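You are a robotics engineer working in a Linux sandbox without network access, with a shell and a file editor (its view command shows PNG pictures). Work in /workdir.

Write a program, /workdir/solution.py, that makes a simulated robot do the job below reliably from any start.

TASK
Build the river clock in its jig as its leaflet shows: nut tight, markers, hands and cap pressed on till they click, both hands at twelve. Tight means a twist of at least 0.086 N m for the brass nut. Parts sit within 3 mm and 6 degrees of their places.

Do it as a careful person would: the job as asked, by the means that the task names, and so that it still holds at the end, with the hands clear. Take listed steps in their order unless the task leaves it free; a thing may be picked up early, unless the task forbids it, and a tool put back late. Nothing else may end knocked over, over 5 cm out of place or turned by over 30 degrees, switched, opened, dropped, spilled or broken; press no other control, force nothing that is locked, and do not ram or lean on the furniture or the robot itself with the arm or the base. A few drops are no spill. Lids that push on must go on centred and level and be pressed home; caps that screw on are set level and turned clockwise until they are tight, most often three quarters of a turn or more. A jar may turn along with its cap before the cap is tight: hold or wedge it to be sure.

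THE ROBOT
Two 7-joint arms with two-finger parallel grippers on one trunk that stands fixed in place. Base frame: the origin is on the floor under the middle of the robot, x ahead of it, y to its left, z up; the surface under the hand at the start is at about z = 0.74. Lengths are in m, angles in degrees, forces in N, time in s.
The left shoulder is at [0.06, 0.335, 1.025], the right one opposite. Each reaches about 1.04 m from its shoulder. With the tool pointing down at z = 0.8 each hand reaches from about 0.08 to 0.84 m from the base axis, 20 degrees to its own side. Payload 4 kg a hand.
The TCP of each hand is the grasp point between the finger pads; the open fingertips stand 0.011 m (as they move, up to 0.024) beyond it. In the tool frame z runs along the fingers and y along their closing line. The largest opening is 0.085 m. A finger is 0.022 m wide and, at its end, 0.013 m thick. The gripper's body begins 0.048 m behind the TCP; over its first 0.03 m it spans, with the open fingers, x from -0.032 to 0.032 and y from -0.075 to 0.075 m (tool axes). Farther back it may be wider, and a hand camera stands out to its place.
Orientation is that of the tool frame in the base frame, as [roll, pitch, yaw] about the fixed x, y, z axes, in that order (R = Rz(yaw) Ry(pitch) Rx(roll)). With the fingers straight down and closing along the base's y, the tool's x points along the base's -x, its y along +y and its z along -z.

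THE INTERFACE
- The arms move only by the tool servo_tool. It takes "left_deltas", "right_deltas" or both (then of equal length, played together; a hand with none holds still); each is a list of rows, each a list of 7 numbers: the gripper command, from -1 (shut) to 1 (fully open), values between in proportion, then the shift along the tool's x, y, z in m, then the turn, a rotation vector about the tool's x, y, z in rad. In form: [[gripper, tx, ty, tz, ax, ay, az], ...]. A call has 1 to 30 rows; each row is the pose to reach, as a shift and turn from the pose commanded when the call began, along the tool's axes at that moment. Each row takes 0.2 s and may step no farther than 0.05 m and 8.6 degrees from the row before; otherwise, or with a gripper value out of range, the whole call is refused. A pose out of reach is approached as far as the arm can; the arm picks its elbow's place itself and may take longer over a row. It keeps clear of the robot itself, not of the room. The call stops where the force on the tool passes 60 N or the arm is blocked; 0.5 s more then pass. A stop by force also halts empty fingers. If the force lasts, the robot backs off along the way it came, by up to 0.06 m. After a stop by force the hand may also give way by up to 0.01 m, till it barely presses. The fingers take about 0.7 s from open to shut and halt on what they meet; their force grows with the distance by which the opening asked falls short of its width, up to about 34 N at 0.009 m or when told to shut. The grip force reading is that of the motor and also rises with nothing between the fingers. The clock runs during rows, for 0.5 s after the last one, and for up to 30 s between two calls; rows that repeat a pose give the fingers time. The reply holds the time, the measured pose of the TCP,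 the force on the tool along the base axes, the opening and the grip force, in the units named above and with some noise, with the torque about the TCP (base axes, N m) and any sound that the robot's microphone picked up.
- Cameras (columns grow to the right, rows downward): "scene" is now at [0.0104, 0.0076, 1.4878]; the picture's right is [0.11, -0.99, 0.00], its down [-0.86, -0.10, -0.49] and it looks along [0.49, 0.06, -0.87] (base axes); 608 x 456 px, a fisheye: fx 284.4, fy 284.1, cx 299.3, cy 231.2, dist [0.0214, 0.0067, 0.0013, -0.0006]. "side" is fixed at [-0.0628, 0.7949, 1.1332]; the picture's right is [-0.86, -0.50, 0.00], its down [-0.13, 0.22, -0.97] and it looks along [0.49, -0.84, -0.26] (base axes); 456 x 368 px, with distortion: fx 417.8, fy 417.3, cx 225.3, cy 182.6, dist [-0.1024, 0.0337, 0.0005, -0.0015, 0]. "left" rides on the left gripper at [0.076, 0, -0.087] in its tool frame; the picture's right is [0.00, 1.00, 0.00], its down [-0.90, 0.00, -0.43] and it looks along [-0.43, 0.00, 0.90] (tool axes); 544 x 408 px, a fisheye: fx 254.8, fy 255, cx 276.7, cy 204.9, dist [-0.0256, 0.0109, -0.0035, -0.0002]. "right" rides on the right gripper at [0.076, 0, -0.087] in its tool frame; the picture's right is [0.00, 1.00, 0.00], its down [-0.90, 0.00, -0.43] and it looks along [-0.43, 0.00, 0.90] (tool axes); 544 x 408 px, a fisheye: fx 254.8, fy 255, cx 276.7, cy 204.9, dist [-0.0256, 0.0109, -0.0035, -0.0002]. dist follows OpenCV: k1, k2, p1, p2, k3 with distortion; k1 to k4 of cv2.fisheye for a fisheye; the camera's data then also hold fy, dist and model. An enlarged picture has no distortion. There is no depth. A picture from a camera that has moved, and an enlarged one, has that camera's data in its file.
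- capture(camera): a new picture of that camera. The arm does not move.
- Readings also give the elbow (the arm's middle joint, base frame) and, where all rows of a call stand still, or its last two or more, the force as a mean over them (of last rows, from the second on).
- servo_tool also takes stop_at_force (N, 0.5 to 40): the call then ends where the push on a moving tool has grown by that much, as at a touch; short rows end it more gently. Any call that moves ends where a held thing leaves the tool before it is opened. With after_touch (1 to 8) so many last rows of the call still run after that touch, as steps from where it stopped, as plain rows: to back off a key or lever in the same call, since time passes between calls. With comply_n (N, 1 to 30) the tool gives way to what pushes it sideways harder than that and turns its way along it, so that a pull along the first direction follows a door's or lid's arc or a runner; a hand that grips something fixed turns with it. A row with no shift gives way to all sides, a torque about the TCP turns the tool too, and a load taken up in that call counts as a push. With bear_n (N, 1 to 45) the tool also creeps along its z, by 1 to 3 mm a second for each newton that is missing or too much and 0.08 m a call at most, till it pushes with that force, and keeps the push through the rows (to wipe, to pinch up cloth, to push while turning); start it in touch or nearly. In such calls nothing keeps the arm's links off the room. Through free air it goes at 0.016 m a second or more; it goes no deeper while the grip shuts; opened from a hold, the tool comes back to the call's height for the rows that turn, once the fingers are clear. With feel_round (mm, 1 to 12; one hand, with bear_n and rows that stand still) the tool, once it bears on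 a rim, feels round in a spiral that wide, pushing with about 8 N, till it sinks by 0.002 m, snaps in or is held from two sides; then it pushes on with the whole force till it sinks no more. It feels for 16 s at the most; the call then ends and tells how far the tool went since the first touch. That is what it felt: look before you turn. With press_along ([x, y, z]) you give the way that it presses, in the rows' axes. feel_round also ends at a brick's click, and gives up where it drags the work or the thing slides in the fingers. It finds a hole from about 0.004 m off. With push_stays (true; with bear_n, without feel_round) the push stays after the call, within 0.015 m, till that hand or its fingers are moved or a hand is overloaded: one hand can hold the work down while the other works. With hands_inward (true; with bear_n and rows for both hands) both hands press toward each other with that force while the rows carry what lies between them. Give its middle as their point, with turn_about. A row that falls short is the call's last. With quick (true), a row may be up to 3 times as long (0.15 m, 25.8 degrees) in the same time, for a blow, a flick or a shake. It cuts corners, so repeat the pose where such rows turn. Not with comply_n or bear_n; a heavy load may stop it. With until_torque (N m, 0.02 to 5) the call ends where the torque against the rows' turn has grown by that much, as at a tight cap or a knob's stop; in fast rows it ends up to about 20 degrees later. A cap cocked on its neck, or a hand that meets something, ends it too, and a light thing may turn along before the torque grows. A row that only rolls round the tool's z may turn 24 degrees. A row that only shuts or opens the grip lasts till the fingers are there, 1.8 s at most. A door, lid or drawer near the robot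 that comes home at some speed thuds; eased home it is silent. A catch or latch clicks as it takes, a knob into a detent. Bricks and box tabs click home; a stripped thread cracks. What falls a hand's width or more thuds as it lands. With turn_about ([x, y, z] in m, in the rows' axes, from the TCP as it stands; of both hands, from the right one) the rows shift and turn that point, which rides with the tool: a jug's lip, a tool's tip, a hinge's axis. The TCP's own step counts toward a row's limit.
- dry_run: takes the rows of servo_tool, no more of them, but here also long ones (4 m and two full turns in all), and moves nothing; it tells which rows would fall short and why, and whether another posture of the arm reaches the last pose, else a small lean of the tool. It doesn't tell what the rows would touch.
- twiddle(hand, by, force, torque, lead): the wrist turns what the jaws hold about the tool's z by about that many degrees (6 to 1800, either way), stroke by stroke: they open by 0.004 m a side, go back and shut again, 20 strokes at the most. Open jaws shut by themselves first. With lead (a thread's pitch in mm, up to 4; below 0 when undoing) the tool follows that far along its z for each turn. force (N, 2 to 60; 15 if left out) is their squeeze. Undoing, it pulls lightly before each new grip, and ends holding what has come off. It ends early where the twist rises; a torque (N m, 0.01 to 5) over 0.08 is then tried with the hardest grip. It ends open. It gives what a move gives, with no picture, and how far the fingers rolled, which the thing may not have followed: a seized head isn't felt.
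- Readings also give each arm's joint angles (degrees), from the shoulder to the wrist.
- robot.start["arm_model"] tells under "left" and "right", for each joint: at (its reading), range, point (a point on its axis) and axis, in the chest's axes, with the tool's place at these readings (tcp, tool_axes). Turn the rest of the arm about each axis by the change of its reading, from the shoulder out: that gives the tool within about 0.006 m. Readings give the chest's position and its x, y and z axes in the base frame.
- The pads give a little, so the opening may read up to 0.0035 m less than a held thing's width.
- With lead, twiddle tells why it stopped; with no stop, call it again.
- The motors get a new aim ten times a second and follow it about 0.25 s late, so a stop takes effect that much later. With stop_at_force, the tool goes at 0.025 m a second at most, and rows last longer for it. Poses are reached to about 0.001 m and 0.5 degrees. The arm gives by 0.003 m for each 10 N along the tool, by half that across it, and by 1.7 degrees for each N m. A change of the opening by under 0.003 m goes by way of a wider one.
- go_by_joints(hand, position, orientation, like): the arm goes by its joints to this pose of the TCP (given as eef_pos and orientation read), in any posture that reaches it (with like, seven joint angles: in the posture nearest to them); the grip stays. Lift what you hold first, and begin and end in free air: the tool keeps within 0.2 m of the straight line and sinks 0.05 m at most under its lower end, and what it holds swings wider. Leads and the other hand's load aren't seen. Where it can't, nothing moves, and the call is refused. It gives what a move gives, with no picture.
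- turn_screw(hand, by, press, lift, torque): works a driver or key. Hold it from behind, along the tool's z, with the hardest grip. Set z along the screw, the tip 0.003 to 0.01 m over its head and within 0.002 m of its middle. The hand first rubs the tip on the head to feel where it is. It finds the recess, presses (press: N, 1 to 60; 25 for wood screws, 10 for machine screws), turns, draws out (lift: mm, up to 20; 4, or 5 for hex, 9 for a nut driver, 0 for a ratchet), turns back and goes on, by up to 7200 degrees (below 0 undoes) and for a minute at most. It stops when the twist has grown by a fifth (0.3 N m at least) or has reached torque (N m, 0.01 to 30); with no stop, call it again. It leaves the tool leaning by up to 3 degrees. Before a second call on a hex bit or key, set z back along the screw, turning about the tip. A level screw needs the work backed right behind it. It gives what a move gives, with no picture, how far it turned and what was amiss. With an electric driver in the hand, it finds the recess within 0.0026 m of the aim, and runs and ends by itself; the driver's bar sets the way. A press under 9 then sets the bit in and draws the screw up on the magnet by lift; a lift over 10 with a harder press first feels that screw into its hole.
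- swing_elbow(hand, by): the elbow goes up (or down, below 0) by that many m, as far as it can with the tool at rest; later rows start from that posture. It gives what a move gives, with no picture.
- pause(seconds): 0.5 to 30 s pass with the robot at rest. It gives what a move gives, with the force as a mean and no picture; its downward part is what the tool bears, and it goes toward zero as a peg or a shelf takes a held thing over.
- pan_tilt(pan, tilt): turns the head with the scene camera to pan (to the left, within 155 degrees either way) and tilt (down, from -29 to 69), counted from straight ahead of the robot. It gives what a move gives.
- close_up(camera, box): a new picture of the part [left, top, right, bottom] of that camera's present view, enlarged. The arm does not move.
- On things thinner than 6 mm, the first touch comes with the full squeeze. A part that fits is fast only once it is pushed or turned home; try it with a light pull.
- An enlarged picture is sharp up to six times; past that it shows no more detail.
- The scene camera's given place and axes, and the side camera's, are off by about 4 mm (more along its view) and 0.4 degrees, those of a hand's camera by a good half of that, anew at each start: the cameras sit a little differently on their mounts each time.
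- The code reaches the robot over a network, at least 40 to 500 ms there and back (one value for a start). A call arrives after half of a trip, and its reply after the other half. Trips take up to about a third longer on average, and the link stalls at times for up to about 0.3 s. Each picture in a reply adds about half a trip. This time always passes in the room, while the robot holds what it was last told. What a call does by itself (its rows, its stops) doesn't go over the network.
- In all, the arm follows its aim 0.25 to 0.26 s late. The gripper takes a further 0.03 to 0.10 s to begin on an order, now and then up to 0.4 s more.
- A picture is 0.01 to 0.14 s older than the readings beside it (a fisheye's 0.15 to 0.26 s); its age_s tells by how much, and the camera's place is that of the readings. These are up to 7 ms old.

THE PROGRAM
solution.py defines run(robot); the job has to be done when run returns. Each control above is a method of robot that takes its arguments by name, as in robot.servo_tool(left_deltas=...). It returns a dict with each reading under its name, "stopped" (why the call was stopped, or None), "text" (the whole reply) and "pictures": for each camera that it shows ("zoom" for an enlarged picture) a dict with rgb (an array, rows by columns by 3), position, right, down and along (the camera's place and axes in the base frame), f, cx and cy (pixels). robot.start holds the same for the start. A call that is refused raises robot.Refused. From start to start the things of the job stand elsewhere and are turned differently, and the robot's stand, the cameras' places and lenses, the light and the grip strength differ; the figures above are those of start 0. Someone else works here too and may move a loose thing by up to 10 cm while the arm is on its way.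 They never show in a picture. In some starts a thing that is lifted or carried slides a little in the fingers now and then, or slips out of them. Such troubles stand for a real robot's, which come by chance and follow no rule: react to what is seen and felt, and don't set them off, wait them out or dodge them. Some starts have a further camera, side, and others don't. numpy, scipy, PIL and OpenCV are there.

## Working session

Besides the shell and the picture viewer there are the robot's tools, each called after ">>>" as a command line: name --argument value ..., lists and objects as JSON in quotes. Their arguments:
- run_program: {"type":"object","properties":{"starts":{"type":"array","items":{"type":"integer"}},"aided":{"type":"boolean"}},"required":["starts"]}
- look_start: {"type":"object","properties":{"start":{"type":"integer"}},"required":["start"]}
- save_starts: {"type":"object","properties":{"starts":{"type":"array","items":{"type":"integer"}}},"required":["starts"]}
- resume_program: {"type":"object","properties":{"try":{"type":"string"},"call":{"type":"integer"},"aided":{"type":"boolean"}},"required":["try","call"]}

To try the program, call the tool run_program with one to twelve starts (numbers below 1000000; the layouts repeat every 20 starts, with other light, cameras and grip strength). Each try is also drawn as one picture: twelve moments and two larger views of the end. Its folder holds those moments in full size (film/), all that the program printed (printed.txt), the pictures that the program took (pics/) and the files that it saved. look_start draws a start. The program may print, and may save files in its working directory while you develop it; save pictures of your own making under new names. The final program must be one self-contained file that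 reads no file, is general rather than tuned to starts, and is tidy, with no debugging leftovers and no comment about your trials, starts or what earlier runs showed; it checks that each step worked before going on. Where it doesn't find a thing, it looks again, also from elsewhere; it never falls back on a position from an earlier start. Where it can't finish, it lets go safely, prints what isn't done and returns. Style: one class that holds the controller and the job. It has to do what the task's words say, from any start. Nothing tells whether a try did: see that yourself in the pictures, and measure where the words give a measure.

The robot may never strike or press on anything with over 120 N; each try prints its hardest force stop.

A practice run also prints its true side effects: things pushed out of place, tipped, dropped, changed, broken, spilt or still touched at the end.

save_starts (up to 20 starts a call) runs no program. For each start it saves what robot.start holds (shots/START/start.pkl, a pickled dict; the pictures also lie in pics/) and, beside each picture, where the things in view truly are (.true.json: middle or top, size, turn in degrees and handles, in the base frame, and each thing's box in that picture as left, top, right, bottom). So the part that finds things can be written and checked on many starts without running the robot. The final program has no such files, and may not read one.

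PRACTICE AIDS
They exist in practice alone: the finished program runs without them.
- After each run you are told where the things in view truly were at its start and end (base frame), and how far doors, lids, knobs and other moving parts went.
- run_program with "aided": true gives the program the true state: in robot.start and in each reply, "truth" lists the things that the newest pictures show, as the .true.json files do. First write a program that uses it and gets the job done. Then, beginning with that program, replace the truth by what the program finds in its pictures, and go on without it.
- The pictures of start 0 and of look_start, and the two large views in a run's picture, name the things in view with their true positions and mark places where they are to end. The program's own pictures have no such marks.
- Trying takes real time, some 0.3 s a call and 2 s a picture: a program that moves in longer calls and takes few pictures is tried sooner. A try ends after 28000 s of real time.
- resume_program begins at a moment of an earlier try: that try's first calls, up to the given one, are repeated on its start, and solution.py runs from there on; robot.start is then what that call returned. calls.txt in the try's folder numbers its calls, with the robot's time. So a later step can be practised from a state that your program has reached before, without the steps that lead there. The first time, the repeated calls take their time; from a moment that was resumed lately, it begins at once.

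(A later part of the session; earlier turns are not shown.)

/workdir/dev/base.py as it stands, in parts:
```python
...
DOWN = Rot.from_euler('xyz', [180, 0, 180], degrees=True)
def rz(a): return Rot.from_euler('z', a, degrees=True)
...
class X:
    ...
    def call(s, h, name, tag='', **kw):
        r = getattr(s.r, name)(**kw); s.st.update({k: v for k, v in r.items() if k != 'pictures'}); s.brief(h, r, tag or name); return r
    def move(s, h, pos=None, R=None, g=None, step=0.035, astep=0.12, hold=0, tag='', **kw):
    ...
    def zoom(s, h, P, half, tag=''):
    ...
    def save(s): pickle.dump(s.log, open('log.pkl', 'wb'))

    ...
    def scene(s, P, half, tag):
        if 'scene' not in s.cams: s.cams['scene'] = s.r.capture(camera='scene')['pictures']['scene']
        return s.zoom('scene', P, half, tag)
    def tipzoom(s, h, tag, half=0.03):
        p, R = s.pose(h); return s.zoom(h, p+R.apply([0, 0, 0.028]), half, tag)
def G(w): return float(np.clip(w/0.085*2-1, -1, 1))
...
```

View /tmp/m.png

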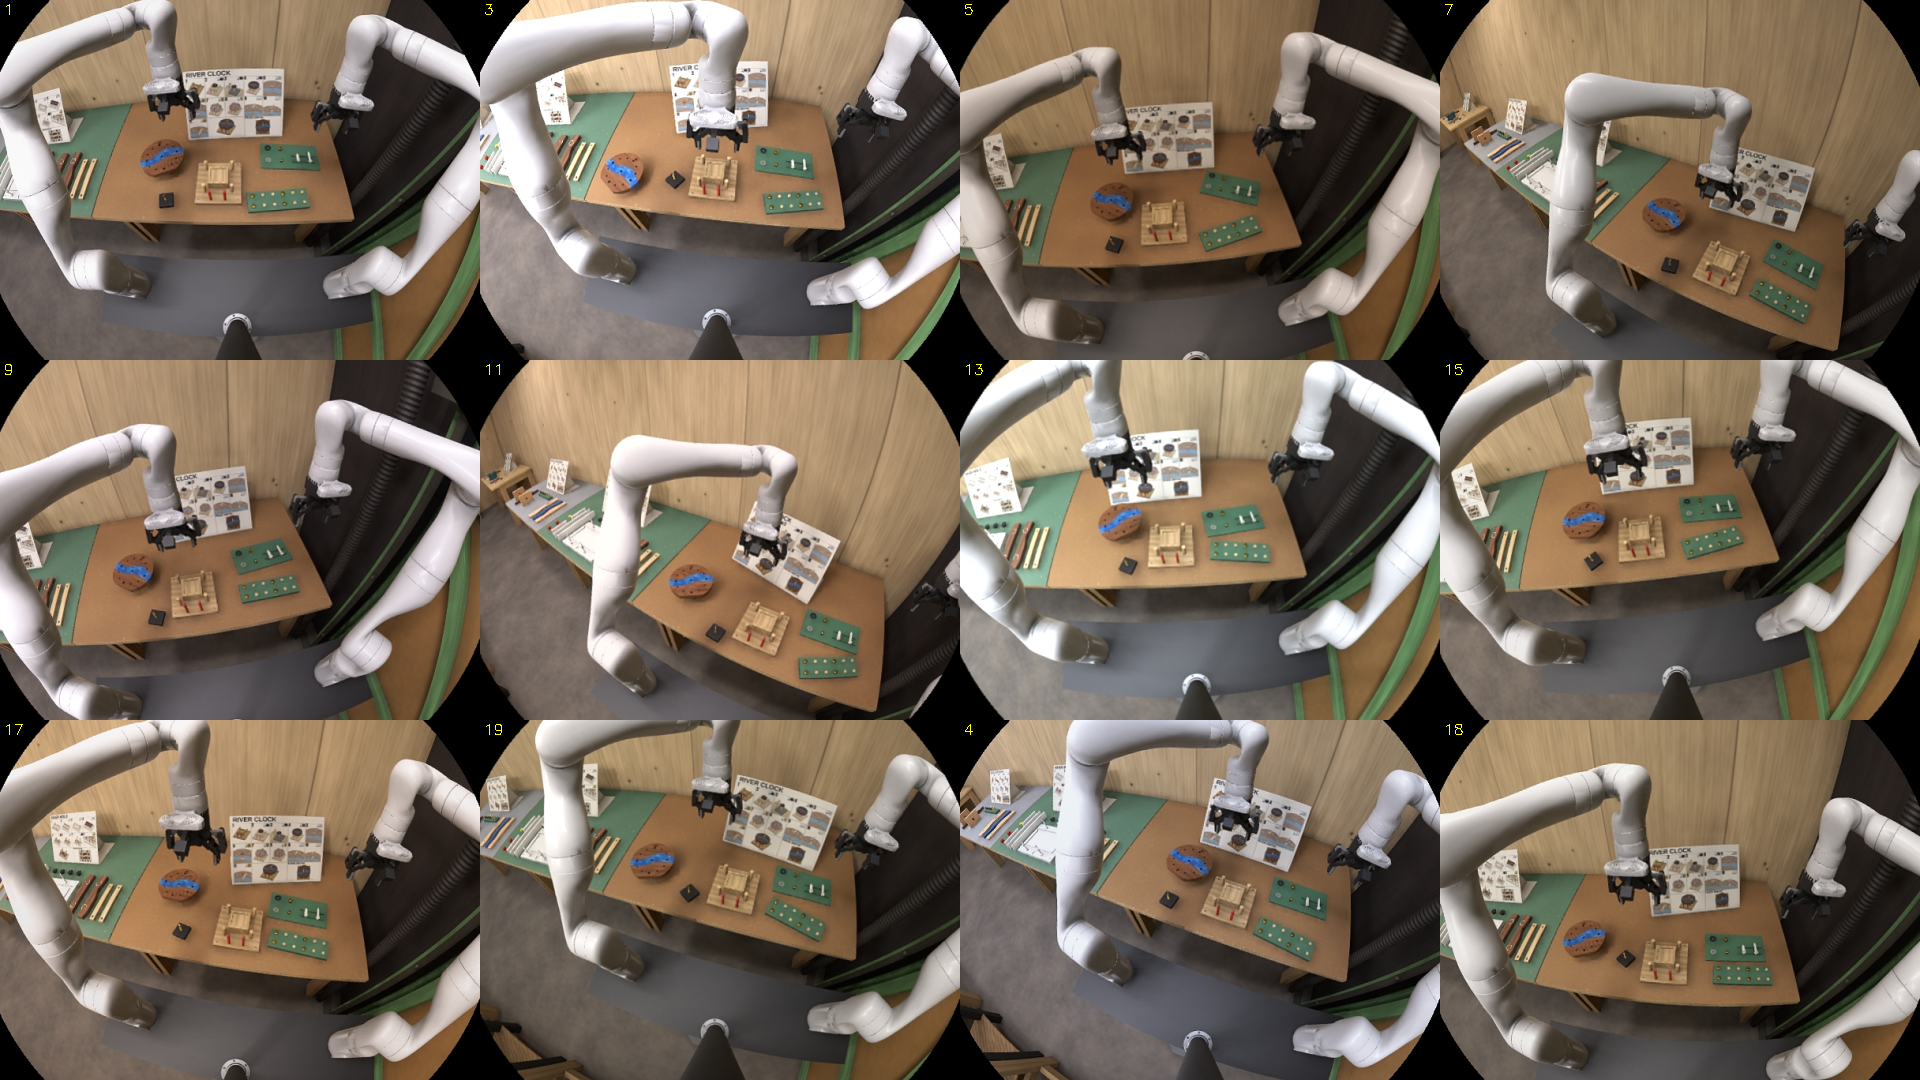

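```bash
cd /workdir && df -h . | tail -1 && python3 -c "
import pickle; m=pickle.load(open('dev/arm_model.pkl','rb')); print(m['left']['range'])
for i in (0,3,7):
    s=pickle.load(open(f'shots/{i}/start.pkl','rb')); print([k for k in s]); 
    for c in ('left','right'): print({k:v for k,v in s['pictures'][c].items() if k!='rgb'}, s[c+'_eef_pos'], s[c+'_orientation'])
" | cut -c1-900
cat > dev/e14.py <<'EOF'
def run(robot):
    x = X(robot); x.brief=lambda *a:None; x.cams.update(robot.start['pictures'])
    T={}
    def note():
        d={}
        for t in x.st.get('truth',[]): d.setdefault(t['name'],[]).append(t)
        for k,v in d.items():
            if len(v)>=len(T.get(k,[])): T[k]=v
    def ease(h,P,R=None,g=None,fast=None):
        P=np.array(P); up=np.array([0,0,1.]); x.move(h,P+up*0.022,R,g=g,step=0.04)
        p0,R0=x.cmd[h]; rows=[[x.g[h],*map(float,R0.inv().apply(P+up*d-p0)),0,0,0] for d in (.015,.01,.007,.005,.003,.0015,0)]
        x.call(h,'servo_tool',**{h+'_deltas':rows}); x.cmd[h]=(P,R0)
    x.move('left',[0.40,0.40,1.05],rz(45)*DOWN); x.move('right',[0.42,-0.33,1.05],DOWN)
    x.call('left','pan_tilt',pan=6,tilt=58)
    r=robot.capture(camera='scene'); x.st['truth']=r['truth']; note(); x.cams['scene']=r['pictures']['scene']; x.log.append(('scene',x.cams['scene'],{}))
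    x.scene([0.47,0.3,0.76],0.22,'sceneL'); x.scene([0.47,-0.12,0.76],0.26,'sceneR')
    M=T['clock movement'][0]; D=T['river dial'][0]; W=T['rubber washer'][0]; J=np.array([0.465,0.0705,0.79])
    h='left'; R=rz(90)*DOWN
    ease(h,J+[0,0.06,0.12],R,g=G(0.06)); x.zoom(h,J,0.12,'jig'); x.zoom(h,J,0.05,'pocket'); x.tipzoom(h,'Lf60',0.05)
    R=rz(M['yaw']+180)*DOWN; C=np.array(M['centre'])
    ease(h,[C[0],C[1],0.90],R,g=G(0.03)); x.tipzoom(h,'Lf30',0.03); x.zoom(h,C,0.10,'movhigh')
    ease(h,[C[0],C[1],0.85],R,g=G(0.08)); x.zoom(h,C,0.055,'mov')
    x.move(h,[C[0],C[1],0.93]); C=np.array(D['centre'])
    ease(h,C+[0,0.07,0.13],rz(90)*DOWN); x.zoom(h,C,0.115,'dial')
    x.move(h,[0.40,0.40,1.0])
    h='right'; a=W['yaw']+90; R=rz(a)*DOWN; o=np.array([*W['centre'][:2],0.756])
    at=lambda u,v: o+rz(a).apply([u,v,0])
    ease(h,at(0.03,-0.09)+[0,0,0.14],R,g=G(0.06)); x.zoom(h,at(-0.03,-0.09),0.14,'parts'); x.tipzoom(h,'Rf60',0.05)
    for n,u,v,w in (('rubber',0,0,.028),('steel',-.064,0,.023),('nut',0,-.055,.019),('cap',-.064,-.055,.012),('hour',-.0614,-.1254,.0135),('minute',-.0612,-.176,.0135)):
        P=at(u,v); ease(h,P+[0,0,0.055],R,g=G(w+0.014)); x.zoom(h,P+rz(a).apply([0.015*(n in('hour','minute')),0,0]),0.045,n)
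        x.st['truth']=None
    ms=T['brass hour marker']+T['maple hour marker']; C=np.mean([m['centre'] for m in ms],0); a=ms[0]['yaw']+90; R=rz(a)*DOWN
    ease(h,C+rz(a).apply([0.06,0,0.14]),R,g=G(0.03)); x.zoom(h,C,0.14,'markers'); x.tipzoom(h,'Rf30',0.03)
    for n,m,w in (('brass',ms[0],.016),('maple',ms[-1],.012)):
        P=np.array([*m['centre'][:2],0.756]); ease(h,P+[0,0,0.055],R,g=G(w+0.012)); x.zoom(h,P,0.04,n)
    x.move(h,x.cmd[h][0]+[0,0,0.1])
    x.log.append(('truth',None,T)); x.save()
EOF
cat dev/base.py dev/e14.py > solution.py
```

```text
/dev/vda        252G  1.8G   80G   3% /
[[-175.0, 175.0], [-126.0, 126.0], [-175.0, 175.0], [2.0, 145.0], [-175.0, 175.0], [-117.0, 117.0], [-175.0, 175.0]]
['stopped', 'text', 't', 'left_eef_pos', 'left_orientation', 'left_ft_force', 'left_moment', 'left_opening', 'left_grasp_force', 'left_joint angles', 'left_elbow', 'right_eef_pos', 'right_orientation', 'right_ft_force', 'right_moment', 'right_opening', 'right_grasp_force', 'right_joint angles', 'right_elbow', 'chest position', 'chest axes', 'head pan, tilt', 'pictures']
{'position': array([0.3652, 0.1283, 1.2058]), 'right': array([0.0012, 1.    , 0.0014]), 'down': array([ 0.9028, -0.0017,  0.4301]), 'along': array([ 4.301e-01,  7.000e-04, -9.028e-01]), 'f': 254.8, 'cx': 276.7, 'cy': 204.9, 'fy': 255.0, 'dist': array([-0.0256,  0.0109, -0.0035, -0.0002]), 'model': 'fisheye', 'age_s': 0.167} [0.4424, 0.127, 1.1182] [-180.0, 0.0, -180.0]
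{'position': array([ 0.3886, -0.2807,  1.1183]), 'right': array([-0.0014,  1.    ,  0.0015]), 'down': array([9.026e-01, 6.000e-04, 4.305e-01]), 'along': array([ 0.4305,  0.0019, -0.9026]), 'f': 254.8, 'cx': 276.7, 'cy': 204.9, 'fy': 255.0, 'dist': array([-0.0256,  0.0109, -0.0035, -0.0002]), 'model': 'fisheye', 'age_s': 0.183} [0.4655, -0.2809, 1.0298] [180.0, 0.0, -180.0]
['stopped', 'text', 't', 'left_eef_pos', 'left_orientation', 'left_ft_force', 'left_moment', 'left_opening', 'left_grasp_force', 'left_joint angles', 'left_elbow', 'right_eef_pos', 'right_orientation', 'right_ft_force', 'right_moment', 'right_opening', 'right_grasp_force', 'right_joint angles', 'right_elbow', 'chest position', 'chest axes', 'head pan, tilt', 'pictures']
{'position': array([0.2983, 0.0484, 1.13  ]), 'right': array([-1.e-04,  1.e+00, -3.e-04]), 'down': array([9.026e-01, 1.000e-04, 4.305e-01]), 'along': array([ 4.305e-01, -2.000e-04, -9.026e-01]), 'f': 254.8, 'cx': 276.7, 'cy': 204.9, 'fy': 255.0, 'dist': array([-0.0256,  0.0109, -0.0035, -0.0002]), 'model': 'fisheye', 'age_s': 0.21} [0.3729, 0.0481, 1.0426] [-179.9, 0.0, 180.0]
{'position': array([ 0.3586, -0.3275,  1.1744]), 'right': array([ 3.e-04,  1.e+00, -6.e-04]), 'down': array([ 0.9025, -0.    ,  0.4308]), 'along': array([ 4.308e-01, -6.000e-04, -9.025e-01]), 'f': 254.8, 'cx': 276.7, 'cy': 204.9, 'fy': 255.0, 'dist': array([-0.0256,  0.0109, -0.0035, -0.0002]), 'model': 'fisheye', 'age_s': 0.233} [0.4347, -0.3265, 1.088] [180.0, 0.0, -180.0]
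['stopped', 'text', 't', 'left_eef_pos', 'left_orientation', 'left_ft_force', 'left_moment', 'left_opening', 'left_grasp_force', 'left_joint angles', 'left_elbow', 'right_eef_pos', 'right_orientation', 'right_ft_force', 'right_moment', 'right_opening', 'right_grasp_force', 'right_joint angles', 'right_elbow', 'chest position', 'chest axes', 'head pan, tilt', 'pictures']
{'position': array([0.444 , 0.1602, 1.1004]), 'right': array([1.9e-03, 1.0e+00, 2.0e-04]), 'down': array([ 0.9025, -0.0018,  0.4308]), 'along': array([ 4.308e-01, -7.000e-04, -9.025e-01]), 'f': 254.8, 'cx': 276.7, 'cy': 204.9, 'fy': 255.0, 'dist': array([-0.0256,  0.0109, -0.0035, -0.0002]), 'model': 'fisheye', 'age_s': 0.19} [0.5195, 0.1584, 1.013] [180.0, -0.1, 180.0]
{'position': array([ 0.4378, -0.3206,  1.1144]), 'right': array([1.3e-03, 1.0e+00, 9.0e-04]), 'down': array([ 0.9018, -0.0016,  0.4322]), 'along': array([ 4.322e-01,  3.000e-04, -9.018e-01]), 'f': 254.8, 'cx': 276.7, 'cy': 204.9, 'fy': 255.0, 'dist': array([-0.0256,  0.0109, -0.0035, -0.0002]), 'model': 'fisheye', 'age_s': 0.235} [0.5126, -0.3226, 1.0274] [180.0, 0.1, -179.9]
```

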